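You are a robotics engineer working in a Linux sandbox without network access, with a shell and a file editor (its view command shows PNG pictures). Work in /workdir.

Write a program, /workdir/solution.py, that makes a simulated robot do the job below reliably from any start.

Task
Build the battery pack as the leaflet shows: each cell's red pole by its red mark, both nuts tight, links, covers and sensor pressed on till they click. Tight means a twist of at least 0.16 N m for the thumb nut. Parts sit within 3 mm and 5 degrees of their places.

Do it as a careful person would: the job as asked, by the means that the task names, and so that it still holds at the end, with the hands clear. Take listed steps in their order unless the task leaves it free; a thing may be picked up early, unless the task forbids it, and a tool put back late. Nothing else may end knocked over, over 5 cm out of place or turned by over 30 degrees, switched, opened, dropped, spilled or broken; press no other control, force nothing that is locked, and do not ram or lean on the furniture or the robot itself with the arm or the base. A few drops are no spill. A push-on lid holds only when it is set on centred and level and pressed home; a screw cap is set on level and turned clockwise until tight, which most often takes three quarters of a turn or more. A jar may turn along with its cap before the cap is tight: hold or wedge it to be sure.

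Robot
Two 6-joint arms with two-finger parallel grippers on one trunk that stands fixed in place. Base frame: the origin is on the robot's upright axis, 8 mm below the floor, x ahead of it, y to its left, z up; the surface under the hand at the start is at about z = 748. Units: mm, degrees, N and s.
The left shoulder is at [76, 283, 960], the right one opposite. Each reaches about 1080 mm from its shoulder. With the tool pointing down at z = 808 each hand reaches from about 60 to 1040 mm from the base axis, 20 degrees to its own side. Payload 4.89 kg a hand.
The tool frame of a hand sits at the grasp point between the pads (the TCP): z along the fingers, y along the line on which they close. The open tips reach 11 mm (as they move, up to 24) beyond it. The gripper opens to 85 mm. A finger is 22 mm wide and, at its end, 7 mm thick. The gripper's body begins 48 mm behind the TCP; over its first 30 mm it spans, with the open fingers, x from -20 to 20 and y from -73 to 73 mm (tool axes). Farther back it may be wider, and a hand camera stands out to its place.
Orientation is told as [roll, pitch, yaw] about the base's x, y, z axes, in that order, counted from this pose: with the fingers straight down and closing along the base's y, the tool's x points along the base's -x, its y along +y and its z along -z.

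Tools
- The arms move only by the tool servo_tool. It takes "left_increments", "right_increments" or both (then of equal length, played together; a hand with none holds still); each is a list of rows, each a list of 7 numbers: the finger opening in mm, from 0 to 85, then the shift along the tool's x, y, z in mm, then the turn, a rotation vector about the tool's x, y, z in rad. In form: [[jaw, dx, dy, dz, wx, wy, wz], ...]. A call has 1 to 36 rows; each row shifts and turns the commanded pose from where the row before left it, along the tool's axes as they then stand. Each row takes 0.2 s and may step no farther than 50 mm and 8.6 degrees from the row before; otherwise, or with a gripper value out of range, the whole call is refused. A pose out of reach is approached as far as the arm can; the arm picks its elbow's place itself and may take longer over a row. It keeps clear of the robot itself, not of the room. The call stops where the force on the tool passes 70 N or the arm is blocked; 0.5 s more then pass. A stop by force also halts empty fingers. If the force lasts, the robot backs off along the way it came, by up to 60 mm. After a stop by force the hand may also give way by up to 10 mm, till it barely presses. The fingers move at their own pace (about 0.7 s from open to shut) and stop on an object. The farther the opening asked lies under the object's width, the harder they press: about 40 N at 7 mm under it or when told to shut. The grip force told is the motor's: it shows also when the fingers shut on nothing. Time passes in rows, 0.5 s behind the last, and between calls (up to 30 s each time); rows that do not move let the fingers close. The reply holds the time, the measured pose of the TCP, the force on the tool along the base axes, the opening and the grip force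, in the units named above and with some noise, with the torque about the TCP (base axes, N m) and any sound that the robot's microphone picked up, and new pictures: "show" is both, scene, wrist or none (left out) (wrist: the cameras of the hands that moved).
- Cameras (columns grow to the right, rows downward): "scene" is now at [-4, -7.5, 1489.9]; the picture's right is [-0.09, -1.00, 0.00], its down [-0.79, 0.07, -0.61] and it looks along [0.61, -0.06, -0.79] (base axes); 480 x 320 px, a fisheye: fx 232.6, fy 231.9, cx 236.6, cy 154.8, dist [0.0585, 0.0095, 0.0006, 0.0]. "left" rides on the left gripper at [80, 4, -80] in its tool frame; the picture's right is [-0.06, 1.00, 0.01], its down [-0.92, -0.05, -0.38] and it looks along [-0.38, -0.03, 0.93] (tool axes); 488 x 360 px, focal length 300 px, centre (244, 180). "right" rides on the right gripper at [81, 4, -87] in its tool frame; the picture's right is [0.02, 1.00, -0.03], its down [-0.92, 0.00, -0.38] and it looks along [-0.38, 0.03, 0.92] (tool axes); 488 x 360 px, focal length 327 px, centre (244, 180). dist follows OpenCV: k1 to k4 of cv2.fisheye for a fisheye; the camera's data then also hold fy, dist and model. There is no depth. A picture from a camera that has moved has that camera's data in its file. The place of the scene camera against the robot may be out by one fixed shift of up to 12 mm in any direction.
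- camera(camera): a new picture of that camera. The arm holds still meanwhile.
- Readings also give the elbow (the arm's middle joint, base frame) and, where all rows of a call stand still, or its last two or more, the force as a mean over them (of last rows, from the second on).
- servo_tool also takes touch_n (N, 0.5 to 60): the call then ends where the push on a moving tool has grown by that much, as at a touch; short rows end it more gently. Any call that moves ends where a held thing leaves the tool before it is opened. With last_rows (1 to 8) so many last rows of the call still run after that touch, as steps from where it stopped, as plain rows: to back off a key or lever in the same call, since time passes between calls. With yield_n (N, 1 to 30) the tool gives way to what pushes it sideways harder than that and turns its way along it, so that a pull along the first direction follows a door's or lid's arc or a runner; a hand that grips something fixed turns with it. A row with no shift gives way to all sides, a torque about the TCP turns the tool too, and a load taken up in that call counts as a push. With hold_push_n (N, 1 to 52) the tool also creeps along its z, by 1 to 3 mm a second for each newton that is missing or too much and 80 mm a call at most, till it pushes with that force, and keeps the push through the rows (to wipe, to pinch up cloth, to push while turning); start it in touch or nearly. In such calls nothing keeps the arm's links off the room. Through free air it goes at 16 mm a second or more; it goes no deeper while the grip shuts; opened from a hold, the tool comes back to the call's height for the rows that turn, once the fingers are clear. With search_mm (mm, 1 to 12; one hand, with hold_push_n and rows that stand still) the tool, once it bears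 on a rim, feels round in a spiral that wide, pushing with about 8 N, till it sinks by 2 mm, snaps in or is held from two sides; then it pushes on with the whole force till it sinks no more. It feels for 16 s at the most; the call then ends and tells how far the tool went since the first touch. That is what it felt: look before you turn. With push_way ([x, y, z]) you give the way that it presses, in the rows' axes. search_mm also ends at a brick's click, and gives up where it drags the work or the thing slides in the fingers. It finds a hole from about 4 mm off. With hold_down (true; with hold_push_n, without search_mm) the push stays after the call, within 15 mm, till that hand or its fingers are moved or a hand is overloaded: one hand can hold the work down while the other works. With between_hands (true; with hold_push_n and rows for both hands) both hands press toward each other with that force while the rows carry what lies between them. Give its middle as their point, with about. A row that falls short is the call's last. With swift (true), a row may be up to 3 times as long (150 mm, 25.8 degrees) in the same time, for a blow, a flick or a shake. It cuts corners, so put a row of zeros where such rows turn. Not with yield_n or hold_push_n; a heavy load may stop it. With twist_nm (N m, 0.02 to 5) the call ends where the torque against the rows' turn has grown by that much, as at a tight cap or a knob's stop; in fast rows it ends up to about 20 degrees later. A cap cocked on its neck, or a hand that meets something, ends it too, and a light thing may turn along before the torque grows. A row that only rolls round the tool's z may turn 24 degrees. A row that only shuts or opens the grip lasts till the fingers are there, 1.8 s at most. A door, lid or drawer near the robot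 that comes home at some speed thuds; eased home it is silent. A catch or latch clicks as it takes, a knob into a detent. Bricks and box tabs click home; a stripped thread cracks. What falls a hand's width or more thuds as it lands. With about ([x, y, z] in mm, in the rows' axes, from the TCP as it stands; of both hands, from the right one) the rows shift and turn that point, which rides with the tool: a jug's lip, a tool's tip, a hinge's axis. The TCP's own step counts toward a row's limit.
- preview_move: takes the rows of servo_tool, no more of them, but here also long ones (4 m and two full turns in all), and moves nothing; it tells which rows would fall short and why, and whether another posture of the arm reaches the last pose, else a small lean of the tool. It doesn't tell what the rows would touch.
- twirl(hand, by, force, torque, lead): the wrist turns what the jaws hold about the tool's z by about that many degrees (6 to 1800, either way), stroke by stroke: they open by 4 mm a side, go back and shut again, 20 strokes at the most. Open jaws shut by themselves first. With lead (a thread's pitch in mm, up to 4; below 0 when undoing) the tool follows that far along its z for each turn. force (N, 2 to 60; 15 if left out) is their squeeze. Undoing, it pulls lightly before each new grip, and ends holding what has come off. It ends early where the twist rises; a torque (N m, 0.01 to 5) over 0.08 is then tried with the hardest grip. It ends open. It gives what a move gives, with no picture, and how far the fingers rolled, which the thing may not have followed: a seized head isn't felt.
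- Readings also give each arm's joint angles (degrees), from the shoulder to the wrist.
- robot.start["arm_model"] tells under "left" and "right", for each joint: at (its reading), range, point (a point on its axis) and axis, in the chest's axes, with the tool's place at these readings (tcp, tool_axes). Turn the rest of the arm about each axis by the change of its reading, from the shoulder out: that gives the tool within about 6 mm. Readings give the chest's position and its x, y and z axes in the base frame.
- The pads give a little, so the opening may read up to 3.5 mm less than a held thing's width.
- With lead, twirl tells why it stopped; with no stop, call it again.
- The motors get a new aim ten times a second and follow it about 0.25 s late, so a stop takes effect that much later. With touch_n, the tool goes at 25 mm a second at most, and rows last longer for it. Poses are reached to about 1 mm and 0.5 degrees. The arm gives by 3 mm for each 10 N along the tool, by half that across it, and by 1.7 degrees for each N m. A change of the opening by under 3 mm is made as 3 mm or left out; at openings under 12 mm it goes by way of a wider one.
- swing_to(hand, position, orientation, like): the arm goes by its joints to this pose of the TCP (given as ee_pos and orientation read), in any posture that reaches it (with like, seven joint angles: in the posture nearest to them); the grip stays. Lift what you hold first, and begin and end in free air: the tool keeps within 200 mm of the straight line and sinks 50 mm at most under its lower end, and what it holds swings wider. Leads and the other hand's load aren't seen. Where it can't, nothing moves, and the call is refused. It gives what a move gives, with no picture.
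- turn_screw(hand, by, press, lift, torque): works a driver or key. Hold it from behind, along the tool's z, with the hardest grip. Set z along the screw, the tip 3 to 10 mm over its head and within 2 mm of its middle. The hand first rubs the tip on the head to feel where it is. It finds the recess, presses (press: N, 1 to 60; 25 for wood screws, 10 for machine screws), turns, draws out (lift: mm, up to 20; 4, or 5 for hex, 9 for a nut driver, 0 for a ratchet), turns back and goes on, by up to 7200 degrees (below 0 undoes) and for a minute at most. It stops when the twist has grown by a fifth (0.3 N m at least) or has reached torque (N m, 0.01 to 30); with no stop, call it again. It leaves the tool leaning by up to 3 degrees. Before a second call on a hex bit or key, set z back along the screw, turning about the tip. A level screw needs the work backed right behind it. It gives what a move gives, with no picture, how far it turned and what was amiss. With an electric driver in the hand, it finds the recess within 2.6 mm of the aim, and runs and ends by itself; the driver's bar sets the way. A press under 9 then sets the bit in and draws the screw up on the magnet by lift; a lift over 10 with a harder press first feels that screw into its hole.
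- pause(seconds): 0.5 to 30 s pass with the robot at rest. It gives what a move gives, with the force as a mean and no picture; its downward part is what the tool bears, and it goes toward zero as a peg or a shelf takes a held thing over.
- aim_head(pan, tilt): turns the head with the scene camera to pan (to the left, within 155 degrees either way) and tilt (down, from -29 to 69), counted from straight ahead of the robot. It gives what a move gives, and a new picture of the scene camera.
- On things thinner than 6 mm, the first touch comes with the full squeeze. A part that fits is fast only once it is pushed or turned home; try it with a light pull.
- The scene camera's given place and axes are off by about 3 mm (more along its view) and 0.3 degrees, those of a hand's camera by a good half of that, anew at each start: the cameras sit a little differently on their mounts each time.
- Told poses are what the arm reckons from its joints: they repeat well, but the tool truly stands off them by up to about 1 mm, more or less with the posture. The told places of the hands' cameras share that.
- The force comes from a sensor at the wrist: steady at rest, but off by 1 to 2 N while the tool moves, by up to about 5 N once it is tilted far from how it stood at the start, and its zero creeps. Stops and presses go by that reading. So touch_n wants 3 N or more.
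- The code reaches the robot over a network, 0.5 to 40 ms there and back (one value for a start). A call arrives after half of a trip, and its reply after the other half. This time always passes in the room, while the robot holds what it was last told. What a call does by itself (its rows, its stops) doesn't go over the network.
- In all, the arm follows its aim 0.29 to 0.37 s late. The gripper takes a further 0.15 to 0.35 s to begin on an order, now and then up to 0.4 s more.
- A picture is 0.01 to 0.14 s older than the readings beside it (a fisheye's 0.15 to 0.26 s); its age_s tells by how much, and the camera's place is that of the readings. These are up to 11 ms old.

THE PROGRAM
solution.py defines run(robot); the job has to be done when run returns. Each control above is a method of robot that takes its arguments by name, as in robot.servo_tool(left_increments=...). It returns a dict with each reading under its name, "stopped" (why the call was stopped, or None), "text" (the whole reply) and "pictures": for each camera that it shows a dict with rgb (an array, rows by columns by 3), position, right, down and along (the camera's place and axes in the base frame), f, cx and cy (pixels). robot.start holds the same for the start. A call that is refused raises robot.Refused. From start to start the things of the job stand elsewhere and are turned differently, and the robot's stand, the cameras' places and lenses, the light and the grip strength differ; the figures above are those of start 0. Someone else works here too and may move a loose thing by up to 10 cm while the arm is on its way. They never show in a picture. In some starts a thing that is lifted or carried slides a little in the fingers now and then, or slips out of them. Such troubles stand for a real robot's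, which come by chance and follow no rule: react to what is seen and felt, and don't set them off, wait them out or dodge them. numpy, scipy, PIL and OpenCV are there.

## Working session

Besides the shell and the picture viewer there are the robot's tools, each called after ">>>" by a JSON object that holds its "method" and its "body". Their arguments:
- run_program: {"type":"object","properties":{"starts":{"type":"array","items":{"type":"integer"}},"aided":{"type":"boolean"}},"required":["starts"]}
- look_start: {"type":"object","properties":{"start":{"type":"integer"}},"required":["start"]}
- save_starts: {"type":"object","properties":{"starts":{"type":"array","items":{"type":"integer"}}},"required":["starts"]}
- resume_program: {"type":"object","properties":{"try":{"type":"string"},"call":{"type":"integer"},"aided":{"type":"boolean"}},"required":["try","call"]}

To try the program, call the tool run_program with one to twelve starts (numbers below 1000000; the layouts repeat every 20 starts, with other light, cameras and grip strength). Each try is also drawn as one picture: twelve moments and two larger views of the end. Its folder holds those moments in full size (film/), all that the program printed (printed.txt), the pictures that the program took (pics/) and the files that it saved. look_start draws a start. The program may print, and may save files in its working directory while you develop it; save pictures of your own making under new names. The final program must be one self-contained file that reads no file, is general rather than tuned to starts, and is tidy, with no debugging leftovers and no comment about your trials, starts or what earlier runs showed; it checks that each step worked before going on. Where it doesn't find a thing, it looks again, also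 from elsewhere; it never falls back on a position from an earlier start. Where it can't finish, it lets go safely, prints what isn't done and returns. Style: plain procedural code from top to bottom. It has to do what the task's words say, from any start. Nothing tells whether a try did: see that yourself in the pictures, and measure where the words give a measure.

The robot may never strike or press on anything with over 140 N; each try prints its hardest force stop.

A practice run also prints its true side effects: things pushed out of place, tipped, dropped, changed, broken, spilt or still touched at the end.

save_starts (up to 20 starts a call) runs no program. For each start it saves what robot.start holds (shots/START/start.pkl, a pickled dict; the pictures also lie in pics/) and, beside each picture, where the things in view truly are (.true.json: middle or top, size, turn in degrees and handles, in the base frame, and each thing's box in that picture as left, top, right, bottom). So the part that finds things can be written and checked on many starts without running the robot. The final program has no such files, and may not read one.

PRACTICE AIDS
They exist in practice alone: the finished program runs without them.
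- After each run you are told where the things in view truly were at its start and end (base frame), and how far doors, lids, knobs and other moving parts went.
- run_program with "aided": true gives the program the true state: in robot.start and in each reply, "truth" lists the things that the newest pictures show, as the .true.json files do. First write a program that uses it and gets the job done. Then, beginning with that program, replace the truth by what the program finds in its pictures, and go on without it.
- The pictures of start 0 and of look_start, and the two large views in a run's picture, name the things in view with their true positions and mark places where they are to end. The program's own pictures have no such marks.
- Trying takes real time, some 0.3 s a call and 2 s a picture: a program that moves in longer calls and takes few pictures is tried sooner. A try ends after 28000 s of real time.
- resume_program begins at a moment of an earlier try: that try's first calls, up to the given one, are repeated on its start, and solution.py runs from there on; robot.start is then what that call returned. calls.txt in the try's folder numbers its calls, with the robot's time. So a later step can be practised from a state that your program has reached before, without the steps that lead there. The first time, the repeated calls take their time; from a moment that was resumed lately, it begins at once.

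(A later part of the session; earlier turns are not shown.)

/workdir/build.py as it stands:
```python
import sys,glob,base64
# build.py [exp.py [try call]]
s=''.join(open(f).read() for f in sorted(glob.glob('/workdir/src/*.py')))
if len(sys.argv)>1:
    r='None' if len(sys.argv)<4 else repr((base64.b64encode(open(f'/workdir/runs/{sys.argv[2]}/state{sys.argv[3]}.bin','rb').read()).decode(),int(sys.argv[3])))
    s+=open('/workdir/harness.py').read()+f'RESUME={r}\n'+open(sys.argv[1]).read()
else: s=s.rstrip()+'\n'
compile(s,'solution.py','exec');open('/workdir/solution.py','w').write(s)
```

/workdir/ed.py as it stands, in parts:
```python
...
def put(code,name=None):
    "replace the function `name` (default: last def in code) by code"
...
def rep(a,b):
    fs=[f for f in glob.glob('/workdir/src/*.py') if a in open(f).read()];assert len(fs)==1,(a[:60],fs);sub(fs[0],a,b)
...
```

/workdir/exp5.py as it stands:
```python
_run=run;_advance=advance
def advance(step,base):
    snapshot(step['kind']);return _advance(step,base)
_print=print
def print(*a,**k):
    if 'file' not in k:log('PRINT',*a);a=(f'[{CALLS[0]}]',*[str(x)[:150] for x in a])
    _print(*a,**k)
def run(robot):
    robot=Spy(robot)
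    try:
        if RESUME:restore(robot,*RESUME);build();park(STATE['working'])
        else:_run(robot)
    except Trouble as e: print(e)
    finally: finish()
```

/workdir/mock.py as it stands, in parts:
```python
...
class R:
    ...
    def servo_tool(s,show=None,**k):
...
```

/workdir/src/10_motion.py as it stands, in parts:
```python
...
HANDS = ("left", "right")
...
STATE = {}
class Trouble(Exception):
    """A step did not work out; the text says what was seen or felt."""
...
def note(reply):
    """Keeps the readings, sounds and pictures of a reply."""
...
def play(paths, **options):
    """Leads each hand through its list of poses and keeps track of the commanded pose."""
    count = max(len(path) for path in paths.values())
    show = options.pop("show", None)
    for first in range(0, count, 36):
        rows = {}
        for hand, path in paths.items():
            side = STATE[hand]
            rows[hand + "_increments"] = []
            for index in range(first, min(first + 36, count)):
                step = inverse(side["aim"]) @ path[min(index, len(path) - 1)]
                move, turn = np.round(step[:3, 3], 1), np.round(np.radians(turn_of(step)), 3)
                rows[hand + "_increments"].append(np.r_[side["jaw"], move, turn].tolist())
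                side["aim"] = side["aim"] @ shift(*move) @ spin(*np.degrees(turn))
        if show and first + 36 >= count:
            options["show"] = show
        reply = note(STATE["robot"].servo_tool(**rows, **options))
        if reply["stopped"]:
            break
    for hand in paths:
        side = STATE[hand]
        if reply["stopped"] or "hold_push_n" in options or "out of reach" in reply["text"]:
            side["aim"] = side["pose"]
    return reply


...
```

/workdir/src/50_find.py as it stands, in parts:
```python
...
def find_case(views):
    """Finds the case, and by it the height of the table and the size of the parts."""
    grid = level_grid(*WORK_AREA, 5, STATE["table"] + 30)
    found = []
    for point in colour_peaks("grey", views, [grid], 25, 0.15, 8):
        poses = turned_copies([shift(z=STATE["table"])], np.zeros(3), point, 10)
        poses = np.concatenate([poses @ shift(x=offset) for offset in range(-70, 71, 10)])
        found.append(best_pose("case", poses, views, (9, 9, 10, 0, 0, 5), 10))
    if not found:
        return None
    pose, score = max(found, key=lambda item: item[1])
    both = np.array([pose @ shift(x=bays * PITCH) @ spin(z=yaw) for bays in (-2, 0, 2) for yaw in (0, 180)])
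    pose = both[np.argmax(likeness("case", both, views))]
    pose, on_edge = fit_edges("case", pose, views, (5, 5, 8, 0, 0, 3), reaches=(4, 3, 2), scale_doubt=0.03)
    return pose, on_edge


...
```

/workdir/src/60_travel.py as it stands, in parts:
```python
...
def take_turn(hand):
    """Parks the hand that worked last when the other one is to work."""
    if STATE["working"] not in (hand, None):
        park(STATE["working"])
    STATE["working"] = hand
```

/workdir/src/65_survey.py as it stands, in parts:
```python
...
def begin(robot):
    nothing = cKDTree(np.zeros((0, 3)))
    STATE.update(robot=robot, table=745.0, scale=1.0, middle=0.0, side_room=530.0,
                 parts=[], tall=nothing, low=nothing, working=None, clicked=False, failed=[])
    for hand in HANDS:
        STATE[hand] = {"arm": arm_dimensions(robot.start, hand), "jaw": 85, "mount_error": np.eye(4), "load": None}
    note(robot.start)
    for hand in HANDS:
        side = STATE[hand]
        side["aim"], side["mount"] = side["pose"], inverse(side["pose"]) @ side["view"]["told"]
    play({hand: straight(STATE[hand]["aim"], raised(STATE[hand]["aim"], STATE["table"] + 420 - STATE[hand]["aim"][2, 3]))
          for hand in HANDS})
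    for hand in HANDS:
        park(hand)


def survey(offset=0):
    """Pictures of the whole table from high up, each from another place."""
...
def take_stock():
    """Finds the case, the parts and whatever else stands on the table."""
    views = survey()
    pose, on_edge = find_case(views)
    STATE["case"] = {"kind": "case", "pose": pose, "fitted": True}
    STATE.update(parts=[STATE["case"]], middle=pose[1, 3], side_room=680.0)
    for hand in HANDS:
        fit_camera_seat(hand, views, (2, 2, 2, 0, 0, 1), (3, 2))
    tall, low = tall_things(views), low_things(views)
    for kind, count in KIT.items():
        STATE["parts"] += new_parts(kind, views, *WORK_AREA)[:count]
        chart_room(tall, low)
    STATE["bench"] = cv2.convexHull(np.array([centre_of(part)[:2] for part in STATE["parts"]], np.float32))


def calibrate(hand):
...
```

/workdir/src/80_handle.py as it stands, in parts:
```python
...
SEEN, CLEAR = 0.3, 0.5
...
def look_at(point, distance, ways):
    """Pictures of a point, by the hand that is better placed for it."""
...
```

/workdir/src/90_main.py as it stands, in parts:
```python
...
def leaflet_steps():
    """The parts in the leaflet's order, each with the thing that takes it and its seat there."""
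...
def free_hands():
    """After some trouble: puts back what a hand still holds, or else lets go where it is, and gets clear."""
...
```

```bash
cd /workdir && cat src/70_plan.py src/80_handle.py
```

```text
# ---------------------------------------------------------------- choosing how to grip

FITTED_ASLANT = ("barrier", "link", "red cover", "black cover")
GRIP_FLOOR = {"barrier": 44, "cell": 49, "frame": 0.9, "nut": 4, "link": 4, "sensor": 17.5, "red cover": 6, "black cover": 6}


def stands_upright(part):
    return part["pose"][2, 2] > 0.8


def resting_frame(part):
    """A frame under the part's middle with z along its most upright way, and the part's size along the frame's axes."""
    kind, axes = part["kind"], part["pose"][:3, :3]
    size = np.ptp(np.array(SHAPES[kind]["blocks"][0], float), axis=0) * STATE["scale"]
    if kind in ROUND and abs(axes[2, 2]) < 0.8:
        across = unit(np.cross(axes[:, 2], UP))
        axes = np.c_[across, np.cross(axes[:, 2], across), axes[:, 2]]
    up = int(np.argmax(np.abs(axes[2])))
    along = 0 if up == 2 else 2
    x, z = axes[:, along], axes[:, up] * np.sign(axes[2, up])
    frame = shift(*(centre_of(part) - z * size[up] / 2))
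    frame[:3, :3] = np.c_[x, np.cross(z, x), z]
    return frame, size[[along, 3 - up - along, up]]


def grips_at(frame, lean, width, along, floor):
    """The two tool poses that lean toward the frame's x, with the pads' lowest corner at a given place."""
    pose = frame @ shift(along, 0, floor) @ spin(y=lean) @ shift(-11, 0, tip_reach(width))
    return [{"pose": pose @ spin(z=flip) @ DOWNWARD, "width": width, "lean": lean} for flip in (0, 180)]


def plain_grips(part, leans, any_way=False):
    """Grips from above that close the way the part is fitted, or any way that the jaws span."""
    frame, size = resting_frame(part)
    floor = GRIP_FLOOR[part["kind"]] * STATE["scale"] if stands_upright(part) else max(1.0, size[2] - 22)
    if part["kind"] in ROUND and abs(part["pose"][2, 2]) > 0.8:
        yaws = range(0, 360, 15)
    elif any_way and part["kind"] not in ROUND:
        yaws = (0, 90, 180, 270)
    else:
        yaws = (90, 270) if part["kind"] == "barrier" else (0, 180)
    grips = []
    for yaw in yaws:
        for lean in [lean for lean in leans if lean or yaw < 180]:
            slope, high, width = np.tan(np.radians(lean + 0.01)), (size[2] - floor) / 2, size[int(yaw % 180 == 0)]
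            along = (min(high / slope, 22 * np.hypot(1, slope) - high * slope) - high * slope) / 2
            grips += grips_at(frame @ spin(z=yaw), lean, width, along, floor) * int(width < 70)
    return grips


def righting_grips(part):
    """Slanted grips on a lying part that leave the fingers clear of the table after a quarter turn."""
    frame, size = resting_frame(part)
    if part["pose"][2, 2] < -0.8:
        turns = [(yaw, size[[1, 0, 2]]) for yaw in (range(0, 360, 30) if part["kind"] in ROUND else (90, 270))]
    else:
        turns = [(yaw, size) for yaw in ((0, 180) if part["kind"] == "barrier" else (0,))]
    foot = 38 * STATE["scale"] if part["kind"] == "barrier" else 1.2
    grips = []
    for yaw, (length, width, height) in turns:
        for lean in (34, 39, 45, 51, 56):
            along = max(22 * np.cos(np.radians(lean)) + foot - length / 2, length / 2 - 14)
            for grip in grips_at(frame @ spin(z=yaw), lean, width, along, max(1.0, height / 2 - 12)):
                grips.append(dict(grip, frame=frame @ spin(z=yaw) @ spin(y=90)))
    return [grip for grip in grips if grip["width"] < 70]


def bother(hand, point):
    """What speaks against using this hand at a place: a change of hands, or reaching far across."""
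    beyond = (STATE["middle"] - point[1]) * np.sign(STATE[hand]["arm"]["base"][1])
    return 6 * (hand != STATE["working"]) + 0.06 * max(0, beyond)


def rated(part, grips):
    """The grips for each hand with what speaks against them, the best first."""
    options = []
    for hand in HANDS:
        extra = bother(hand, centre_of(part))
        for width in {grip["width"] for grip in grips}:
            same = [grip for grip in grips if grip["width"] == width]
            poses = np.array([grip["pose"] for grip in same])
            gaps = (16, 8)
            costs = np.array([strain(hand, poses, width + gap, [part], 7) + (16 - gap) for gap in gaps])
            above = strain(hand, poses @ shift(z=-45), width + gaps[0], [part], 10)
            above += [90 * sum(np.all(np.less(apart(pose, failed), (12, 25))) for failed in STATE["failed"]) for pose in poses]
            options += [dict(grip, hand=hand, opening=width + gaps[cost.argmin()], cost=cost.min() + more + extra)
                        for grip, cost, more in zip(same, costs.T, above)]
    return sorted(options, key=lambda grip: grip["cost"])


def with_goal(part, grip, goals, extra=0.0):
    """The grip with the best of these poses to bring the part to."""
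    poses = np.array(goals) @ inverse(part["pose"]) @ grip["pose"]
    costs = strain(grip["hand"], poses, grip["width"] + 5, [part], 3) + extra
    costs += strain(grip["hand"], raised(poses, 60), grip["width"], [part], 10)
    costs += [0.02 * abs(posture(grip["hand"], pose)["roll"]) for pose in poses]
    return dict(grip, goal=goals[costs.argmin()], cost=grip["cost"] + costs.min())


def plan_fitting(part, seat):
    """The best grip with which a part can go straight into its seat."""
    kind, plans = part["kind"], [{"cost": np.inf}]
    if stands_upright(part):
        choices = [plain_grips(part, [lean]) for lean in ((0,) if kind in ("nut", "sensor") else (0, 10, 20, 30))]
    else:
        choices = [righting_grips(part)] * int(kind in FITTED_ASLANT and part["pose"][2, 2] > -0.8)
    for grips in choices:
        for grip in rated(part, grips)[:8]:
            turns = (0, 180) if kind in ("barrier", "link") else (0,)
            if kind in ROUND:
                squared = 90 - heading((inverse(part["pose"]) @ grip["pose"])[:, 1])
                turns = squared + np.arange(0, 360, 180 if kind == "sensor" else 30)
            goals = [seat @ spin(z=turn) for turn in turns]
            if kind == "barrier":
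                goals += [goal @ shift(*2 * middle_of(kind)) @ spin(y=180) for goal in goals]
            plans.append(with_goal(part, grip, goals, grip["lean"]))
        if min(plan["cost"] for plan in plans) < 40:
            break
    return min(plans, key=lambda plan: plan["cost"])


def free_spots(part, count):
    """Open places on the table, well within reach and near the part and the case, with what speaks against each."""
    points = level_grid((400, STATE["middle"] - 480), (820, STATE["middle"] + 480), 20, STATE["table"] + 15).reshape(-1, 3)
    points = points[[cv2.pointPolygonTest(STATE["bench"], tuple(point[:2]), True) > -10 for point in points]]
    room = free_distance(points, [part]) - np.ptp(corners_of(part["kind"]), axis=0)[:2].max() / 2
    costs = 0.5 * np.maximum(0, 80 - room) + IMPOSSIBLE * (room < 20)
    costs += 0.02 * sum(np.linalg.norm(points - centre_of(thing), axis=1) for thing in (part, STATE["case"]))
    spots = []
    for index in np.argsort(costs):
        if len(spots) < count and all(np.linalg.norm(points[index] - spot) > 70 for spot, _ in spots):
            spots.append((points[index], costs[index]))
    return spots


def table_goals(part, frame, spots, step):
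    """Poses of the part on these spots with the frame's z upright, and what speaks against each."""
    rest = on_table(part["kind"], inverse(frame) @ part["pose"])
    goals = [turned_copies([rest], middle_of(part["kind"]), spot, step) for spot, _ in spots]
    return np.concatenate(goals), np.repeat([cost for _, cost in spots], 360 // step)


def plan_righting(part):
    """The best way to stand a lying part up on the table, or the sensor in its holder."""
    spots, plans = free_spots(part, 6), [{"cost": np.inf}]
    holder = [known for known in STATE["parts"] if known["kind"] == "holder" and part["kind"] == "sensor"]
    for grip in rated(part, righting_grips(part))[:8]:
        if holder and part["pose"][2, 2] > -0.8:
            goals, costs = [holder[0]["pose"] @ shift(z=11.4 * STATE["scale"]) @ spin(z=yaw) for yaw in range(0, 360, 15)], 0
            grip["base"] = holder[0]
        else:
            goals, costs = table_goals(part, grip["frame"], spots, 30)
        poses = np.array(goals) @ inverse(part["pose"]) @ grip["pose"]
        costs = costs + strain(grip["hand"], poses, grip["width"] + 10, [part, *holder], 12)
        costs += strain(grip["hand"], poses @ shift(z=-50), grip["width"] + 10, [part], 12)
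        costs += [0.03 * apart(pose, grip["pose"])[1] for pose in poses]
        plans.append(dict(grip, goal=goals[costs.argmin()], cost=grip["cost"] + costs.min()))
    return min(plans, key=lambda plan: plan["cost"])


def plan_shifting(part):
    """The best way to move a part, as it lies, to where it is easy to get at."""
    goals, costs = table_goals(part, resting_frame(part)[0], free_spots(part, 3), 45)
    real = part["pose"]
    for index, goal in enumerate(goals):
        part["pose"] = goal
        costs[index] += rated(part, plain_grips(part, (0,)) if stands_upright(part) else righting_grips(part))[0]["cost"]
    part["pose"] = real
    grips = rated(part, plain_grips(part, (0, 10, 20, 30), any_way=True))
    grips = sorted((dict(grip, cost=grip["cost"] + grip["lean"]) for grip in grips), key=lambda grip: grip["cost"])
    return min((with_goal(part, grip, goals, costs) for grip in grips[:8]), key=lambda plan: plan["cost"])


def make_plan(part, base, seat):
    """The next thing to do with a part: fit it, stand it up, or first move it to a better place."""
    plan = dict(plan_fitting(part, base["pose"] @ seat), base=base)
    for planner, allowed in ((plan_righting, part["kind"] != "barrier" and not stands_upright(part)),
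                             (plan_shifting, part["kind"] != "barrier" or not stands_upright(part))):
        if allowed and plan["cost"] > 160:
            other = planner(part)
            plan = other if other["cost"] + 120 < plan["cost"] else plan
    return plan


# ---------------------------------------------------------------- taking and putting

SEEN, CLEAR = 0.3, 0.5
NUT_TORQUE = 0.28
ENTRY = {"barrier": 35, "cell": 74, "frame": 16.4, "nut": 7, "link": 10.3, "sensor": 7, "red cover": 10.3, "black cover": 10.3}


def go(hand, goal, pace=20.0, **options):
    """A straight move that ends at rest."""
    return play({hand: straight(STATE[hand]["aim"], goal, pace) + [goal] * 2}, **options)


def go_exactly(hand, goal):
    """Steers by the measured pose till the hand is as near as its steps allow."""
    side = STATE[hand]
    for _ in range(4):
        if go(hand, goal, 6)["stopped"]:
            raise Trouble(f"the {hand} hand met something")
        if np.linalg.norm((side["pose"] - goal)[:2, 3]) < 0.45 and apart(side["pose"], goal)[1] < 0.4:
            break
        trim_aim(hand)


def stay(hand, rows=2, **options):
    return play({hand: [STATE[hand]["aim"]] * rows}, **options)


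def set_jaws(hand, opening):
    STATE[hand]["jaw"] = float(np.clip(opening, 0, 85))
    stay(hand)


def look_at(point, distance, ways):
    """Pictures of a point, by the hand that is better placed for it."""
    views = []
    for hand in sorted(HANDS, key=lambda hand: bother(hand, point)):
        if len(views) < min(2, len(ways)):
            take_turn(hand)
            views += look_round(hand, point, distance, ways)
    if not views:
        raise Trouble("no camera gets a view of the place")
    return views


def inspect(part):
    """Looks closely at a part, from more sides when in doubt; tells whether it is there."""
    kind, middle, views = part["kind"], centre_of(part), []
    way = heading(resting_frame(part)[0][:, 0]) + 45 * (kind in LAID_IN)
    distance, slant = (200, 32) if kind in LAID_IN else (170, 45)
    for turn in (0, 90):
        views += look_at(middle, distance, [(way + turn, slant), (way + turn + 180, slant)])
        pose, on_edge, lead = (*where_expected(part, views), 1) if part["sure"] else (None, -1, 0)
        if on_edge < CLEAR:
            other = how_it_lies(kind, middle, views, all_but(part))
            pose, on_edge, lead = other if other[1] > on_edge + 0.12 else (pose, on_edge, lead)
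        if on_edge < 0.2 or on_edge > CLEAR and lead > 0.2:
            break
    if on_edge > SEEN:
        part.update(pose=pose, sure=True)
    return on_edge > SEEN


def grip_fits(hand):
    return STATE[hand]["opening"] > 0.5 and -4.5 < STATE[hand]["opening"] - STATE[hand]["width"] < 2.5


def check_grip(hand):
    if not grip_fits(hand):
        raise Trouble(f"the fingers stand {STATE[hand]['opening']:.1f} mm apart, which does not fit the part")


def take(part, plan):
    """Brings the fingers round the part, after a last look, and shuts them."""
    hand, kind = plan["hand"], part["kind"]
    side, grip = STATE[hand], inverse(part["pose"]) @ plan["pose"]
    depth = tip_reach(plan["width"]) - apply(inverse(grip), corners_of(kind))[:, 2].min()
    flat = resting_frame(part)[1][2] < 4 and centre_of(part)[2] < STATE["table"] + 4.5
    take_turn(hand)
    side["jaw"] = plan["width"] + 7 if flat else plan["opening"]
    travel(hand, plan["pose"] @ shift(z=-depth - 20), show="wrist")
    pose, on_edge = fit_edges(kind, part["pose"], [side["view"]], (0.5, 0.5, 0.1, 0, 0, 0.3), all_but(part), reaches=(3.5, 2))
    STATE["failed"].append(plan["pose"])
    if on_edge < 0.25:
        raise Trouble("it is not where it was")
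    part["pose"] = pose
    go(hand, raised(pose @ grip, -2.5 * flat), 4 - 2 * flat, touch_n=4)
    if apart(side["pose"], pose @ grip)[0] > 3.5:
        go(hand, side["aim"] @ shift(z=-30))
        raise Trouble("the fingers met something on their way to it")
    set_jaws(hand, 0)
    miss = change_of(inverse(side["pose"]) @ pose @ grip)
    side.update(load=part, hold=stepped(miss * (1, 0, 1, 0, 1, 0)) @ inverse(grip), width=plan["width"], places=[pose, plan["goal"]])
    check_grip(hand)
    STATE["failed"].pop()


def lift(hand, height):
    side = STATE[hand]
    stopped = go(hand, raised(side["aim"], height), 5, touch_n=9 if side["load"]["kind"] in LAID_IN else 5)["stopped"]
    check_grip(hand)
    if stopped:
        STATE["failed"].append(side["pose"])
        let_go(hand)
        raise Trouble("it does not come free")


def measure_hold(hand):
    """Finds in the newest picture how far the part has slid down between the fingers, before or after the hand turned."""
    side = STATE[hand]
    part, pose, fits = side["load"], side["pose"] @ side["hold"], []
    check_grip(hand)
    tools = side["pose"], side["places"][0] @ inverse(side["hold"])
    for pitch in {10 * round(heading(-tool[2, 2::-2]) / 10) for tool in tools}:
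        pads = side["pose"] @ shift(z=15) @ spin(y=pitch)
        for slide in (0, 3, 6, 9, 12):
            fitted, on_edge = fit_edges(part["kind"], shift(*pads[:3, 2] * slide) @ pose, [side["view"]],
                                        (0.3, 0.5, 3, 0.1, 0.6, 0.3), axes=pads, reaches=(6, 3, 2))
            fits.append((on_edge - 0.005 * slide, fitted))
    part["pose"] = max(fits, key=lambda fit: fit[0])[1]
    side["hold"] = inverse(side["pose"]) @ part["pose"]


def move_base(base, pose):
    """Notes where a base truly stands, with all that is fitted to it."""
    change = pose @ inverse(base["pose"])
    for part in STATE["parts"]:
        if part is base or part.get("fitted") and base.get("fitted"):
            part["pose"] = change @ part["pose"]


def measure_base(hand, base):
    """Looks at the thing that is to take a part, and round about if it has gone."""
    take_turn(hand)
    for _ in range(3):
        middle, way = centre_of(base), heading(base["pose"][:, 0])
        views = look_round(hand, middle, 240 if base is STATE["case"] else 200, [(way + 20, 24), (way + 200, 24)])
        pose, on_edge = where_expected(base, views) if views else (None, 0)
        if on_edge > 0.4:
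            return move_base(base, pose)
        views = look_at(middle, 400, [(way + turn, 25) for turn in range(45, 360, 90)])
        spots = level_grid(middle - 120, middle + 121, 10, 0).reshape(-1, 3)
        poses = np.concatenate([turned_copies([base["pose"]], middle_of(base["kind"]), spot, 12) for spot in spots])
        move_base(base, best_pose(base["kind"], poses, views, (6, 6, 0, 0, 0, 6), 10)[0])
    raise Trouble(f"the {base['kind']} is not to be seen")


def gap_left(hand, goal):
    """How far the held part is above its goal."""
    return (STATE[hand]["pose"] @ STATE[hand]["hold"])[2, 3] - goal[2, 3]


def entered_below(kind):
    """The height over its seat under which a part is known to have found the way in."""
    return ENTRY[kind] * STATE["scale"] * (1.3 if kind == "nut" else 0.55)


def insert(hand, base, seat):
    """Lowers the held part into its seat on the base, feeling for the way in if it meets the rim."""
    side = STATE[hand]
    kind = side["load"]["kind"]
    entry = ENTRY[kind] * STATE["scale"]
    travel(hand, raised(base["pose"] @ seat, max(entry, 15) + 20) @ inverse(side["hold"]), show="wrist")
    measure_hold(hand)
    if kind not in ("cell", "frame"):
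        pose, on_edge = fit_edges(base["kind"], base["pose"], [side["view"]], (0.5, 0.5, 0.1, 0, 0, 0.3), all_but(base), reaches=(3, 2))
        move_base(base, pose if on_edge > 0.65 else base["pose"])
    goal = base["pose"] @ seat
    for aside, search in ((0, 2), (0.8, 3), (-0.8, 4)):
        home = goal @ shift(x=aside) @ inverse(side["hold"])
        go_exactly(hand, raised(home, entry + 5))
        for feeling in (False, True):
            if feeling:
                stay(hand, 4, hold_push_n=10, search_mm=search, push_way=(-side["aim"][2, :3]).tolist())
                home = raised(side["pose"], -gap_left(hand, goal))
            go(hand, raised(home, -5), 1.5, touch_n=4)
            check_grip(hand)
            if gap_left(hand, goal) > entered_below(kind):
                stay(hand, show="wrist")
                measure_hold(hand)
            if gap_left(hand, goal) < entered_below(kind) or STATE["clicked"]:
                return
    raise Trouble("it does not go into its seat")


def set_down(hand, goal):
    """Lowers the held part onto the table."""
    side = STATE[hand]
    travel(hand, raised(goal, 30) @ inverse(side["hold"]), show="wrist")
    measure_hold(hand)
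    home = goal @ inverse(side["hold"])
    if not go(hand, raised(home, 7), 4, touch_n=4)["stopped"]:
        go(hand, raised(home, -5), 1, touch_n=3)


def let_go(hand):
    side = STATE[hand]
    side["load"]["pose"] = side["pose"] @ side["hold"]
    set_jaws(hand, side["width"] + 8)
    side["load"] = None
    go(hand, side["aim"] @ shift(z=-55), 12, show="wrist")


def bear_down(hand, forces):
    """Presses down harder and harder till the click comes."""
    for force in forces:
        if not STATE["clicked"]:
            go(hand, raised(STATE[hand]["pose"], -4 - 0.55 * force), 1.2, touch_n=force)


def press_home(part, forces):
    """Presses on the part with the shut fingers."""
    top = apply(part["pose"], 2 * middle_of(part["kind"]))
    frame = moved_to(STATE["case"]["pose"], top + tip_reach(0) * UP)
    poses = [frame @ spin(z=yaw) @ DOWNWARD for yaw in range(0, 360, 180 if part["kind"] == "link" else 90)]
    costs = np.array([strain(hand, poses, 0, [part], 3) + bother(hand, top)
                      + [0.02 * apart(pose, STATE[hand]["aim"])[1] for pose in poses] for hand in HANDS])
    hand, pose = HANDS[costs.min(1).argmin()], poses[costs.min(0).argmin()]
    take_turn(hand)
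    STATE[hand]["jaw"] = 0
    travel(hand, raised(pose, 25))
    go(hand, raised(pose, -3), 1.5, touch_n=4)
    bear_down(hand, forces)
    go(hand, raised(pose, 50), 12)


def roll_to(hand, roll, pace, **options):
    """Turns the hand about the tool's axis; tells whether the twist rose."""
    start = STATE[hand]["aim"]
    turn = roll - posture(hand, start)["roll"]
    path = [start @ spin(z=angle) for angle in np.linspace(0, turn, int(abs(turn) / pace) + 2)[1:]]
    return "torque" in (play({hand: path}, **options)["stopped"] or "")


def turn_tight(hand):
    """Turns the seated nut slowly with the hardest grip, pressing down so that the pack stays; tells whether it is tight."""
    side = STATE[hand]
    set_jaws(hand, side["width"] + 6)
    unloaded = side["twist"]
    set_jaws(hand, 0)
    check_grip(hand)
    stay(hand, 10, hold_push_n=15)
    missing = float(np.clip(NUT_TORQUE - (unloaded - side["twist"]), 0.15, 0.5))
    tight = roll_to(hand, posture(hand, side["aim"])["roll"] + 20, 0.6, twist_nm=missing, hold_push_n=15)
    tight = tight or unloaded - side["twist"] > 0.75 * NUT_TORQUE
    stay(hand, 6, hold_push_n=2)
    return tight


def tighten(hand, seat):
    """Runs the held nut down its stud stroke by stroke, then turns it tight slowly while pressing the pack down."""
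    side = STATE[hand]
    centred = moved_to(seat @ DOWNWARD, [*seat[:2, 3], side["pose"][2, 3]])
    rolls, now = np.arange(-150, 131, 10), posture(hand, side["pose"])["roll"]
    blocked = rolls[strain(hand, [with_roll(hand, centred, roll) for roll in rolls], 34, [side["load"]], 4) > 30]
    first = max([-150, *blocked[blocked < now - 5] + 15])
    last = min([first + 210, 130, *blocked[blocked > now + 5] - 35])
    lowest, turned = (seat @ inverse(side["hold"]))[2, 3], 0
    for _ in range(40):
        now = posture(hand, side["aim"])["roll"]
        set_jaws(hand, side["width"] - 5 if turned < 2400 else 0)
        if roll_to(hand, max(last, now + 20), 6, twist_nm=0.09, hold_push_n=4) and turn_tight(hand):
            return True
        check_grip(hand)
        turned += posture(hand, side["aim"])["roll"] - now
        if turned > 3600:
            break
        set_jaws(hand, side["width"] + 10)
        roll_to(hand, first, 22)
        go(hand, with_roll(hand, moved_to(centred, [*seat[:2, 3], max(lowest, side["pose"][2, 3])]), first))
        trim_aim(hand)
    return False
```

```bash
cd /workdir && cat src/85_search.py src/90_main.py harness.py; cat lg.sh; cat ed.py
```

```text
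# ---------------------------------------------------------------- looking again

def find_again(part):
    """Looks for a part that is not where it was: near by, in a wider circle, then on the whole table."""
    kind, middle, tried = part["kind"], np.r_[centre_of(part)[:2], STATE["table"] + 30], []
    STATE["parts"] = all_but(part)
    try:
        for reach in (170, 320, 900):
            ways = [(azimuth + reach, 25) for azimuth in range(0, 360, 90)]
            views = look_at(middle, 200 + reach, ways) if reach < 900 else survey(30)
            low, high = np.maximum(middle[:2] - reach, WORK_AREA[0]), np.minimum(middle[:2] + reach, WORK_AREA[1])
            for found in new_parts(kind, views, low, high, fallen=True)[:3]:
                if found["score"] > 0.6 and all(np.linalg.norm(centre_of(found) - place) > 15 for place in tried):
                    tried.append(centre_of(found))
                    if inspect(found) and not mere_print(found):
                        return part.update(found)
    finally:
        STATE["parts"].append(part)
    raise Trouble("it is not to be seen")


# ---------------------------------------------------------------- the job

def leaflet_steps():
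    """The parts in the leaflet's order, each with the thing that takes it and its seat there."""
    steps = [("barrier", "case", (x, 0, RIB), 0) for x in (-PITCH, 0, PITCH)]
    steps += [("cell", "case", (BAYS[bay], 0, FLOOR), 180 * (bay % 2)) for bay in (0, 2, 1, 3)]
    steps += [("frame", "case", (0, 0, DECK), 0)]
    steps += [("nut", "frame", (x, 0, LID - DECK), 0) for x in (-STUD, STUD)]
    steps += [(kind, "frame", (x, y, LID - DECK), 0) for kind, x, y in (
        ("link", -PITCH, ROW), ("link", PITCH, ROW), ("link", 0, -ROW),
        ("sensor", 0, ROW), ("red cover", BAYS[3], -ROW), ("black cover", BAYS[0], -ROW))]
    return [{"kind": kind, "base": base, "seat": shift(*np.multiply(place, STATE["scale"])) @ spin(z=yaw),
             "part": None, "tight": False, "done": False}
            for kind, base, place, yaw in steps]


def in_seat(part, seat, height):
    """Whether the part stands square over its seat, and less than this high above it."""
    kind, local = part["kind"], inverse(seat) @ part["pose"]
    offset = apply(local, middle_of(kind)) - middle_of(kind)
    upright = abs(local[2, 2]) if kind == "barrier" else local[2, 2]
    along = 1 if kind in ROUND else abs(local[0, 0]) if kind in ("barrier", "link") else local[0, 0]
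    return np.hypot(*offset[:2]) < 3 and -4 < offset[2] < height and min(upright, along) > 0.99


def next_part(kind, base):
    """The loose part of this kind that lies nearest, unless no hand got at it."""
    loose = [part for part in STATE["parts"] if part["kind"] == kind and not part.get("fitted")]
    return min(loose, key=lambda part: (part.get("awkward", 0), np.linalg.norm(centre_of(part) - centre_of(base))),
               default={"kind": kind, "pose": STATE["case"]["pose"], "lost": True})


def carry(step, base):
    """Takes the step's part to its seat or a move nearer to it; gives the hand if it now holds the part in its seat."""
    part = step["part"]
    plan = make_plan(part, base, step["seat"])
    if plan["cost"] >= IMPOSSIBLE:
        part["awkward"], step["part"] = part.get("awkward", 0) + 1, None
        raise Trouble("no hand gets at it")
    hand = plan["hand"]
    if "base" in plan:
        seat = inverse(plan["base"]["pose"]) @ plan["goal"]
        measure_base(hand, plan["base"])
    take(part, plan)
    if in_seat(part, base["pose"] @ step["seat"], entered_below(part["kind"])):
        return hand
    lift(hand, 30)
    if "base" in plan:
        insert(hand, plan["base"], seat)
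    else:
        set_down(hand, plan["goal"])
    return hand if plan.get("base") is base else let_go(hand)


def advance(step, base):
    """Does the next thing that a step needs; tells whether its part is now in for good."""
    kind = step["kind"]
    part = step["part"] = step["part"] or next_part(kind, base)
    if part.pop("lost", False) or not inspect(part):
        find_again(part)
    seat = base["pose"] @ step["seat"]
    if STATE["clicked"] or (kind in LAID_IN or step["tight"]) and in_seat(part, seat, 2.5):
        return True
    if kind != "nut" and in_seat(part, seat, entered_below(kind)):
        press_home(part, [12] if kind in LAID_IN else [25, 40, 54])
        return STATE["clicked"]
    hand = carry(step, base)
    if not hand:
        return False
    seat = base["pose"] @ step["seat"]
    if kind == "nut":
        step["tight"] = tighten(hand, seat)
    elif kind not in LAID_IN:
        bear_down(hand, [12, 24, 38, 54])
    let_go(hand)
    part["pose"], on_edge = fit_edges(kind, seat, [STATE[hand]["view"]], (0.5, 0.5, 2, 0, 0, 0.3), all_but(part), reaches=(3, 2))
    return STATE["clicked"] or (kind in LAID_IN or step["tight"]) and on_edge > 0.45 and in_seat(part, seat, 2.0)


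def free_hands():
    """After some trouble: puts back what a hand still holds, or else lets go where it is, and gets clear."""
    for hand in HANDS:
        side, part = STATE[hand], STATE[hand]["load"]
        if not part:
            continue
        stay(hand, 4)
        if side["opening"] < 1.5:
            below = [place for place in side["places"] if np.linalg.norm((side["pose"] @ side["hold"] - place)[:2, 3]) < 10]
            part["pose"] = below[0] if below else moved_to(part["pose"], [*side["pose"][:2, 3], STATE["table"]])
            part.update(lost=not below, sure=part["kind"] in LAID_IN)
            side["load"] = None
            go(hand, raised(side["aim"], 60), 12)
        elif grip_fits(hand) and not STATE["clicked"] and not side.pop("putting back", False):
            side["putting back"] = True
            lift(hand, 45)
            set_down(hand, side["places"][0])
            let_go(hand)
        else:
            go(hand, raised(side["aim"], -200), 5, touch_n=3)
            let_go(hand)
            part["sure"] = False
        side.pop("putting back", None)


def build():
    for step in STATE["steps"]:
        base = next(part for part in STATE["parts"] if part["kind"] == step["base"])
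        STATE.update(clicked=False, failed=[])
        for _ in range(12):
            if not step["done"]:
                try:
                    free_hands()
                    step["done"] = advance(step, base)
                except Trouble as trouble:
                    print(f"{step['kind']}: {trouble}")
        if not step["done"]:
            raise Trouble("giving up")
        step["part"].update(fitted=True, pose=base["pose"] @ step["seat"])


def run(robot):
    begin(robot)
    take_stock()
    for hand in HANDS[::-1]:
        calibrate(hand)
    STATE["steps"] = leaflet_steps()
    build()
    park(STATE["working"])
    print("done")

# ================= development harness =================
import pickle,zlib,base64,sys,traceback
np.set_printoptions(precision=2,suppress=True,linewidth=200)
LOG=open('log.txt','w');CALLS=[0];LIMIT=[1000];FITS=[];VIEWS={};TRUTH=[]
def log(*a): print(f'[{CALLS[0]}]',*a,file=LOG,flush=True)
def bare(v): return {k:v[k] for k in('hand','told','f','centre','tool','opening','n')}
class Spy:
    def __init__(s,r): s.r=r;s.start=r.start;s.Refused=r.Refused
    def __getattr__(s,name):
        def call(**k):
            assert CALLS[0]<LIMIT[0],'call limit';r=getattr(s.r,name)(**k);CALLS[0]+=1
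            who='>'.join(f.name for f in traceback.extract_stack()[-5:-1] if f.name not in('play','run','stay','go','wrapped'))
            h=k.get('hand') or [h for h in HANDS if h+'_increments' in k][0]
            extra=[l for l in r['text'].split('\n') if l.strip() and not l.startswith(('left_','right_','chest','head pan','time_s','truth','left joints','right joints','stopped in','stops so far','hardest press'))]
            log(who,h[0],len(k.get(h+'_increments',[])),{a:b for a,b in k.items() if 'incre' not in a and a!='hand'} or '',f"t={r.get('time_s')}",r.get(h+'_ee_pos'),'F',r.get(h+'_ft_force'),'T',r.get(h+'_wrist_torque'),'w',r.get(h+'_grip_width'),r.get(h+'_grip_force'),'STOP:'+str(r['stopped'])[:90] if r.get('stopped') else '',' / '.join(extra)[:400])
            if r.get('truth'):TRUTH.append((CALLS[0],[{a:t[a] for a in('name','centre','yaw','tilt','foot_top_z') if a in t} for t in r['truth']]))
            return r
        return call
_make_view=make_view
def make_view(hand,p):
    v=_make_view(hand,p);v['n']=CALLS[0];VIEWS[(CALLS[0],hand)]=dict(bare(v),png=cv2.imencode('.png',v['rgb'])[1]);return v
_fit_edges=fit_edges
def fit_edges(kind,pose,views,doubt,others=(),axes=None,**k):
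    p,q=_fit_edges(kind,pose,views,doubt,others,axes,**k);who=sys._getframe(1).f_code.co_name
    if who not in('new_parts','how_it_lies','measure_hold','<genexpr>'):
        A=shift(*apply(pose,middle_of(kind))) if axes is None else axes;d=inverse(A)@p@inverse(pose)@A
        log('  fit',who,kind,'on_edge %.2f'%q,'moved',d[:3,3],turn_of(d),'at',p[:3,3],'yaw %.1f tilt %.1f'%(heading(p[:,0]),angle_between(p[:3,2],UP)))
        FITS.append(dict(n=CALLS[0],who=who,kind=kind,before=pose,pose=p,q=q,views=[(v['n'],v['hand']) for v in views],others=[{'kind':o['kind'],'pose':o['pose']} for o in others]))
    return p,q
_mh=measure_hold
def measure_hold(hand,*a):
    S=STATE[hand];b=S['pose']@S['hold'];r=_mh(hand,*a);p=S['pose']@S['hold'];A=S['pose']@shift(z=15);k=S['load']['kind'];q=_fit_edges(k,p,[S['view']],[.01]*6,reaches=(2,))[1]
    log('  fit hold',k,'on_edge %.2f'%q,'moved',change_of(inverse(A)@p@inverse(b)@A),'at',p[:3,3])
    FITS.append(dict(n=CALLS[0],who='hold',kind=k,before=b,pose=p,q=q,views=[(S['view']['n'],hand)],others=[]));return r
_how=how_it_lies
def how_it_lies(kind,middle,views,others):
    p,q,l=_how(kind,middle,views,others);log('  lies',kind,'on_edge %.2f lead %.2f'%(q,l),'at',p[:3,3],'z axis',p[:3,2])
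    FITS.append(dict(n=CALLS[0],who='lies',kind=kind,before=shift(*middle),pose=p,q=q,views=[(v['n'],v['hand']) for v in views],others=[{'kind':o['kind'],'pose':o['pose']} for o in others]));return p,q,l
_where=where_expected
def where_expected(part,views):
    p,q=_where(part,views);log('  where',part['kind'],'on_edge %.2f'%q,'moved',(p-part['pose'])[:3,3],'at',p[:3,3],'yaw %.1f tilt %.1f'%(heading(p[:,0]),angle_between(p[:3,2],UP)))
    FITS.append(dict(n=CALLS[0],who='where',kind=part['kind'],before=part['pose'],pose=p,q=q,views=[(v['n'],v['hand']) for v in views],others=[{'kind':o['kind'],'pose':o['pose']} for o in all_but(part)]));return p,q
_new=new_parts
def new_parts(kind,views,low,high,fallen=False):
    r=_new(kind,views,low,high,fallen);log('  new',kind,*[f"{np.round(centre_of(p)).astype(int)}{p['score']:.2f}" for p in r[:5]]);return r
_plan=make_plan
def make_plan(part,base,seat):
    p=_plan(part,base,seat);log('  plan',part['kind'],p.get('hand'),'lean',p.get('lean'),'cost %.0f'%p['cost'],p.get('base',{}).get('kind','table'),p.get('goal',np.eye(4))[:3,3]);return p
def packed():
    S={k:v for k,v in STATE.items() if k!='robot'}
    for h in HANDS:S[h]={k:v for k,v in S[h].items() if k!='view'}
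    for k in('tall','low'):S[k]=np.round(S[k].data*2).astype(np.int16)
    return zlib.compress(pickle.dumps(S))
def snapshot(tag=''):
    open(f'state{CALLS[0]}.bin','wb').write(packed());log('=== snapshot',tag)
def restore(robot,blob,n):
    S=pickle.loads(zlib.decompress(base64.b64decode(blob)));STATE.update({'clicked':False},**S,robot=robot) if 'clicked' not in S else STATE.update(S,robot=robot);CALLS[0]=n
    for k in('tall','low'):STATE[k]=cKDTree(S[k]/2)
    note(robot.start)
def finish():
    pickle.dump((VIEWS,FITS,TRUTH,packed()),open('data.pkl','wb'))
#!/bin/bash
# lg.sh try from [to] : log lines of these calls, shortened
awk -v a=$2 -v b=${3:-99999} '{n=substr($1,2,length($1)-2)+0; if(n>=a&&n<=b)print}' /workdir/runs/$1/log.txt | sed -e "s/{'show': 'wrist'}/P/; s/, 'show': 'wrist'//; s/ t=[0-9.]*//; s/STOP:stopped in row \([0-9]*\) ([a-z]* hand): the force on the tool changed.*/TOUCH \1/; s/  */ /g; s/, /,/g" | cut -c1-${W:-230}
def sub(f,a,b):
    s=open(f).read();assert s.count(a)==1,(f,a[:60],s.count(a));open(f,'w').write(s.replace(a,b))
import glob,re
def where(name):
    for f in sorted(glob.glob('/workdir/src/*.py')):
        s=open(f).read();m=re.search(r'^def '+name+r'\(.*?(?=^\S|\Z)',s,re.S|re.M)
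        if m:return f,s,m
    raise KeyError(name)
def put(code,name=None):
    "replace the function `name` (default: last def in code) by code"
    name=name or re.findall(r'^def (\w+)',code,re.M)[-1];f,s,m=where(name)
    open(f,'w').write(s[:m.start()]+(code.strip()+'\n\n\n' if code.strip() else '')+s[m.end():])
def rep(a,b):
    fs=[f for f in glob.glob('/workdir/src/*.py') if a in open(f).read()];assert len(fs)==1,(a[:60],fs);sub(fs[0],a,b)
if __name__=='__main__':
    import sys
    for n in sys.argv[1:]:print(where(n)[2].group().rstrip()+'\n')
```

```bash
cd /workdir && grep -h "fit find_case\|fit fit_camera_seat" runs/02[2-8]*/log.txt | cut -c1-110 | head -40; ls runs | tail -20
```

```text
[24]   fit find_case case on_edge 0.58 moved [-0.63 -0.12  4.47] [ 0.    0.   -0.13] at [648.87   4.91 731.53]
[24]   fit fit_camera_seat case on_edge 0.88 moved [ 0.2   0.83 -1.29] [0.   0.   0.54] at [649.07   5.74 730.
[24]   fit fit_camera_seat case on_edge 0.88 moved [-0.36 -0.6  -0.03] [ 0.    0.   -0.13] at [648.72   5.14 7
[30]   fit fit_camera_seat case on_edge 0.89 moved [ 0.07 -0.58 -0.17] [0.   0.   0.06] at [648.79   4.56 730.
[38]   fit fit_camera_seat case on_edge 0.90 moved [ 0.12 -0.52  0.03] [ 0.    0.   -0.05] at [648.91   4.04 7
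[24]   fit find_case case on_edge 0.59 moved [ 0.45 -0.65  1.1 ] [ 0.    0.   -1.08] at [ 624.27 -137.54  747.
[24]   fit fit_camera_seat case on_edge 0.84 moved [-1.33  1.1  -1.14] [0.   0.   0.11] at [ 622.94 -136.44  7
[24]   fit fit_camera_seat case on_edge 0.86 moved [0.98 1.36 0.34] [ 0.    0.   -0.28] at [ 623.91 -135.08  7
[30]   fit fit_camera_seat case on_edge 0.89 moved [-0.44  0.47 -0.33] [0.   0.   0.11] at [ 623.48 -134.61  7
[38]   fit fit_camera_seat case on_edge 0.88 moved [-0.18  0.19  0.09] [ 0.    0.   -0.05] at [ 623.3  -134.42
[24]   fit find_case case on_edge 0.62 moved [ 0.88  0.38 -3.45] [ 0.   0.  -0.1] at [639.53  -6.02 743.71] ya
[24]   fit fit_camera_seat case on_edge 0.91 moved [-0.99 -1.76  1.63] [ 0.    0.   -0.08] at [638.55  -7.78 7
[24]   fit fit_camera_seat case on_edge 0.87 moved [0.51 1.58 0.09] [0.   0.   0.02] at [639.05  -6.2  745.43]
[30]   fit fit_camera_seat case on_edge 0.87 moved [ 0.01 -0.18  1.44] [ 0.   0.  -0.1] at [639.06  -6.38 746.
[38]   fit fit_camera_seat case on_edge 0.86 moved [-0.41 -0.66 -0.57] [ 0.    0.   -0.01] at [638.65  -7.05 7
[24]   fit find_case case on_edge 0.64 moved [ 0.89 -0.47 -1.22] [0.   0.   0.57] at [692.94 -28.95 746.68] ya
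[24]   fit fit_camera_seat case on_edge 0.86 moved [-2.56  3.03  0.44] [0.   0.   0.06] at [690.38 -25.91 747.
[24]   fit fit_camera_seat case on_edge 0.85 moved [-1.18 -0.89  0.61] [0.   0.   0.03] at [689.2  -26.8  747.
[30]   fit fit_camera_seat case on_edge 0.84 moved [-0.03  0.81 -0.56] [ 0.   0.  -0.3] at [689.16 -25.99 747.
[38]   fit fit_camera_seat case on_edge 0.85 moved [0.83 0.97 0.61] [0.  0.  0.3] at [690.   -25.03 747.77] ya
[24]   fit find_case case on_edge 0.57 moved [-0.84  0.23  5.65] [ 0.    0.   -0.45] at [648.98   4.8  731.26]
[24]   fit fit_camera_seat case on_edge 0.89 moved [ 0.29  0.67 -1.26] [0.   0.   0.59] at [649.27   5.47 730.
[24]   fit fit_camera_seat case on_edge 0.88 moved [-0.66 -0.13  0.52] [0.   0.   0.15] at [648.61   5.34 730.
[30]   fit fit_camera_seat case on_edge 0.88 moved [ 0.23 -0.87 -0.24] [ 0.    0.   -0.14] at [648.84   4.47 7
[38]   fit fit_camera_seat case on_edge 0.90 moved [ 0.08 -0.34 -0.44] [ 0.   0.  -0.2] at [648.92   4.14 729.
[24]   fit find_case case on_edge 0.61 moved [-0.17 -1.23  5.64] [ 0.    0.   -0.24] at [505.81 -95.69 737.6 ]
[24]   fit fit_camera_seat case on_edge 0.91 moved [-2.41  2.52 -0.72] [0.   0.   0.01] at [503.39 -93.17 736.
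[24]   fit fit_camera_seat case on_edge 0.88 moved [ 0.04 -1.27 -0.74] [ 0.    0.   -0.18] at [503.43 -94.44 7
[30]   fit fit_camera_seat case on_edge 0.90 moved [-0.17 -0.72 -0.95] [ 0.    0.   -0.03] at [503.26 -95.15 7
[38]   fit fit_camera_seat case on_edge 0.91 moved [ 0.13 -0.22  1.03] [0.   0.   0.01] at [503.39 -95.37 736.
[24]   fit find_case case on_edge 0.57 moved [-0.17  0.43  1.02] [ 0.    0.   -0.34] at [568.2  109.07 735.88]
[24]   fit fit_camera_seat case on_edge 0.88 moved [1.06 0.   2.92] [ 0.    0.   -0.24] at [569.27 109.08 738.
[24]   fit fit_camera_seat case on_edge 0.92 moved [-0.54 -0.09 -0.15] [ 0.    0.   -0.02] at [568.73 108.99 7
[32]   fit fit_camera_seat case on_edge 0.86 moved [ 0.64 -0.04  0.73] [ 0.    0.   -0.12] at [569.36 108.95 7
[39]   fit fit_camera_seat case on_edge 0.89 moved [-0.13  0.48 -0.26] [0.   0.   0.08] at [569.23 109.43 739.
[24]   fit find_case case on_edge 0.74 moved [-0.74 -0.47  5.77] [ 0.    0.   -0.44] at [ 683.49 -113.74  743.
[24]   fit fit_camera_seat case on_edge 0.88 moved [ 0.29  0.58 -0.84] [0. 0. 0.] at [ 683.78 -113.16  742.77]
[24]   fit fit_camera_seat case on_edge 0.90 moved [ 0.1  -0.66 -0.72] [0.   0.   0.02] at [ 683.88 -113.82  7
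[30]   fit fit_camera_seat case on_edge 0.90 moved [ 0.53 -0.22 -0.35] [ 0.    0.   -0.03] at [ 684.41 -114.04
[38]   fit fit_camera_seat case on_edge 0.89 moved [-0.11  0.24  0.34] [0.   0.   0.04] at [ 684.3  -113.8   7
018_start2
019_start0
020_start0
021_start0
022_start1
022_start14
022_start2
023_start14
024_start0
024_start1
024_start19
024_start3
024_start4
024_start5
025_start4
026_start19
026_start4
027_start19
027_start4
028_start19
```

```bash
cd /workdir && cat > /tmp/e.py <<'EOF'
from ed import *
rep('''        reply = note(STATE["robot"].servo_tool(**rows, **options))
        if reply["stopped"]:''','''        try:
            reply = note(STATE["robot"].servo_tool(**rows, **options))
        except STATE["robot"].Refused as refusal:
            for hand in paths:
                STATE[hand]["aim"] = STATE[hand]["pose"]
            raise Trouble(f"a move was refused: {refusal}")
        if reply["stopped"]:''')
rep('''    if not found:
        return None
    pose, score = max(found, key=lambda item: item[1])''','''    if not found:
        return None, 0.0
    pose = max(found, key=lambda item: item[1])[0]''')
rep('''    views = survey()
    pose, on_edge = find_case(views)
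''','''    for offset in (0, 30, 60):
        views = survey(offset)
        pose, on_edge = find_case(views)
        if on_edge > SEEN:
            break
    else:
        raise Trouble("the case is not to be seen")
''')
rep('''parts=[], tall=nothing, low=nothing, working=None, clicked=False, failed=[])''','''parts=[], tall=nothing, low=nothing, working=None, clicked=False, failed=[])
    STATE["steps"] = leaflet_steps()''')
put('''
def build():
    """Works through the leaflet; a step that fails is tried afresh from what is then seen."""
    for step in STATE["steps"]:
        base = next(part for part in STATE["parts"] if part["kind"] == step["base"])
        STATE.update(clicked=False, failed=[], searches=0)
        for _ in range(14):
            if not step["done"] and STATE["searches"] < 3:
                try:
                    free_hands()
                    step["done"] = advance(step, base)
                except Trouble as trouble:
                    print(f"{step['kind']}: {trouble}")
        if not step["done"]:
            return
        step["part"].update(fitted=True, pose=base["pose"] @ step["seat"])
''')
put('''
def wind_up():
    """Puts down what is still held, takes the hands clear and tells how far the job has got."""
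    for _ in range(3):
        try:
            free_hands()
            take_turn(None)
            break
        except Trouble as trouble:
            print(trouble)
    missing = [step["kind"] for step in STATE["steps"] if not step["done"]]
    print("not done: " + ", ".join(missing) if missing else "the pack is built")


def run(robot):
    try:
        begin(robot)
        take_stock()
        for hand in HANDS[::-1]:
            calibrate(hand)
        STATE["steps"] = leaflet_steps()
        build()
    except Trouble as trouble:
        print(trouble)
    wind_up()
''')
rep('''    raise Trouble("it is not to be seen")''','''    STATE["searches"] += 1
    raise Trouble("it is not to be seen")''')
rep('''            ways = [(azimuth + reach, 25) for azimuth in range(0, 360, 90)]
            views = look_at(middle, 200 + reach, ways) if reach < 900 else survey(30)''','''            ways = [(azimuth + reach + 30 * STATE["searches"], 25 + 8 * STATE["searches"]) for azimuth in range(0, 360, 90)]
            views = look_at(middle, 200 + reach, ways) if reach < 900 else survey(20 + 20 * STATE["searches"])''')
EOF
python /tmp/e.py 2>&1 || PYTHONPATH=/workdir python /tmp/e.py; grep -n onto_level src/*; sed -i 's/if RESUME:restore(robot,\*RESUME);build();park(STATE\[.working.\])/if RESUME:restore(robot,*RESUME);build();wind_up()/' exp5.py; cat exp5.py | tail -5; python build.py exp5.py; cat fits.py
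```

```text
src/20_view.py:21:def onto_level(view, pixels, level):
    try:
        if RESUME:restore(robot,*RESUME);build();wind_up()
        else:_run(robot)
    except Trouble as e: print(e)
    finally: finish()
"fits.py try [call numbers or kinds...] : overlay sheets of the logged fits"
from dev import *
import zlib
def loadrun(r):
    V,F,T,S=pickle.load(open(f'/workdir/runs/{r}/data.pkl','rb'));S=pickle.loads(zlib.decompress(S));STATE.clear();STATE.update(S)
    for k in('tall','low'):STATE[k]=cKDTree(S[k]/2)
    for v in V.values():v['rgb']=cv2.imdecode(v.pop('png'),1)
    return V,F,T
if __name__=='__main__':
    V,F,T=loadrun(sys.argv[1]);ims=[];L=[];a=sys.argv[2:];n=300
    if a and a[0].startswith('n='):n=int(a.pop(0)[2:])
    for f in F:
        if str(f['n']) in a or f['kind'] in a or f['who'] in a or f"{f['n']}:{f['kind'][:3]}" in a:
            for k in f['views'][-4:]:
                v=V[k];r=np.linalg.norm(np.ptp(corners_of(f['kind']),axis=0))*.5+6
                ims.append(crop(v,centre_of(f),r,n,min(2,230/np.percentile(v['rgb'],97)),f));L.append(f"{k[0]} {f['who']} {f['q']:.2f}")
    save(ims,min(len(ims),1500//n),labels=L)
```

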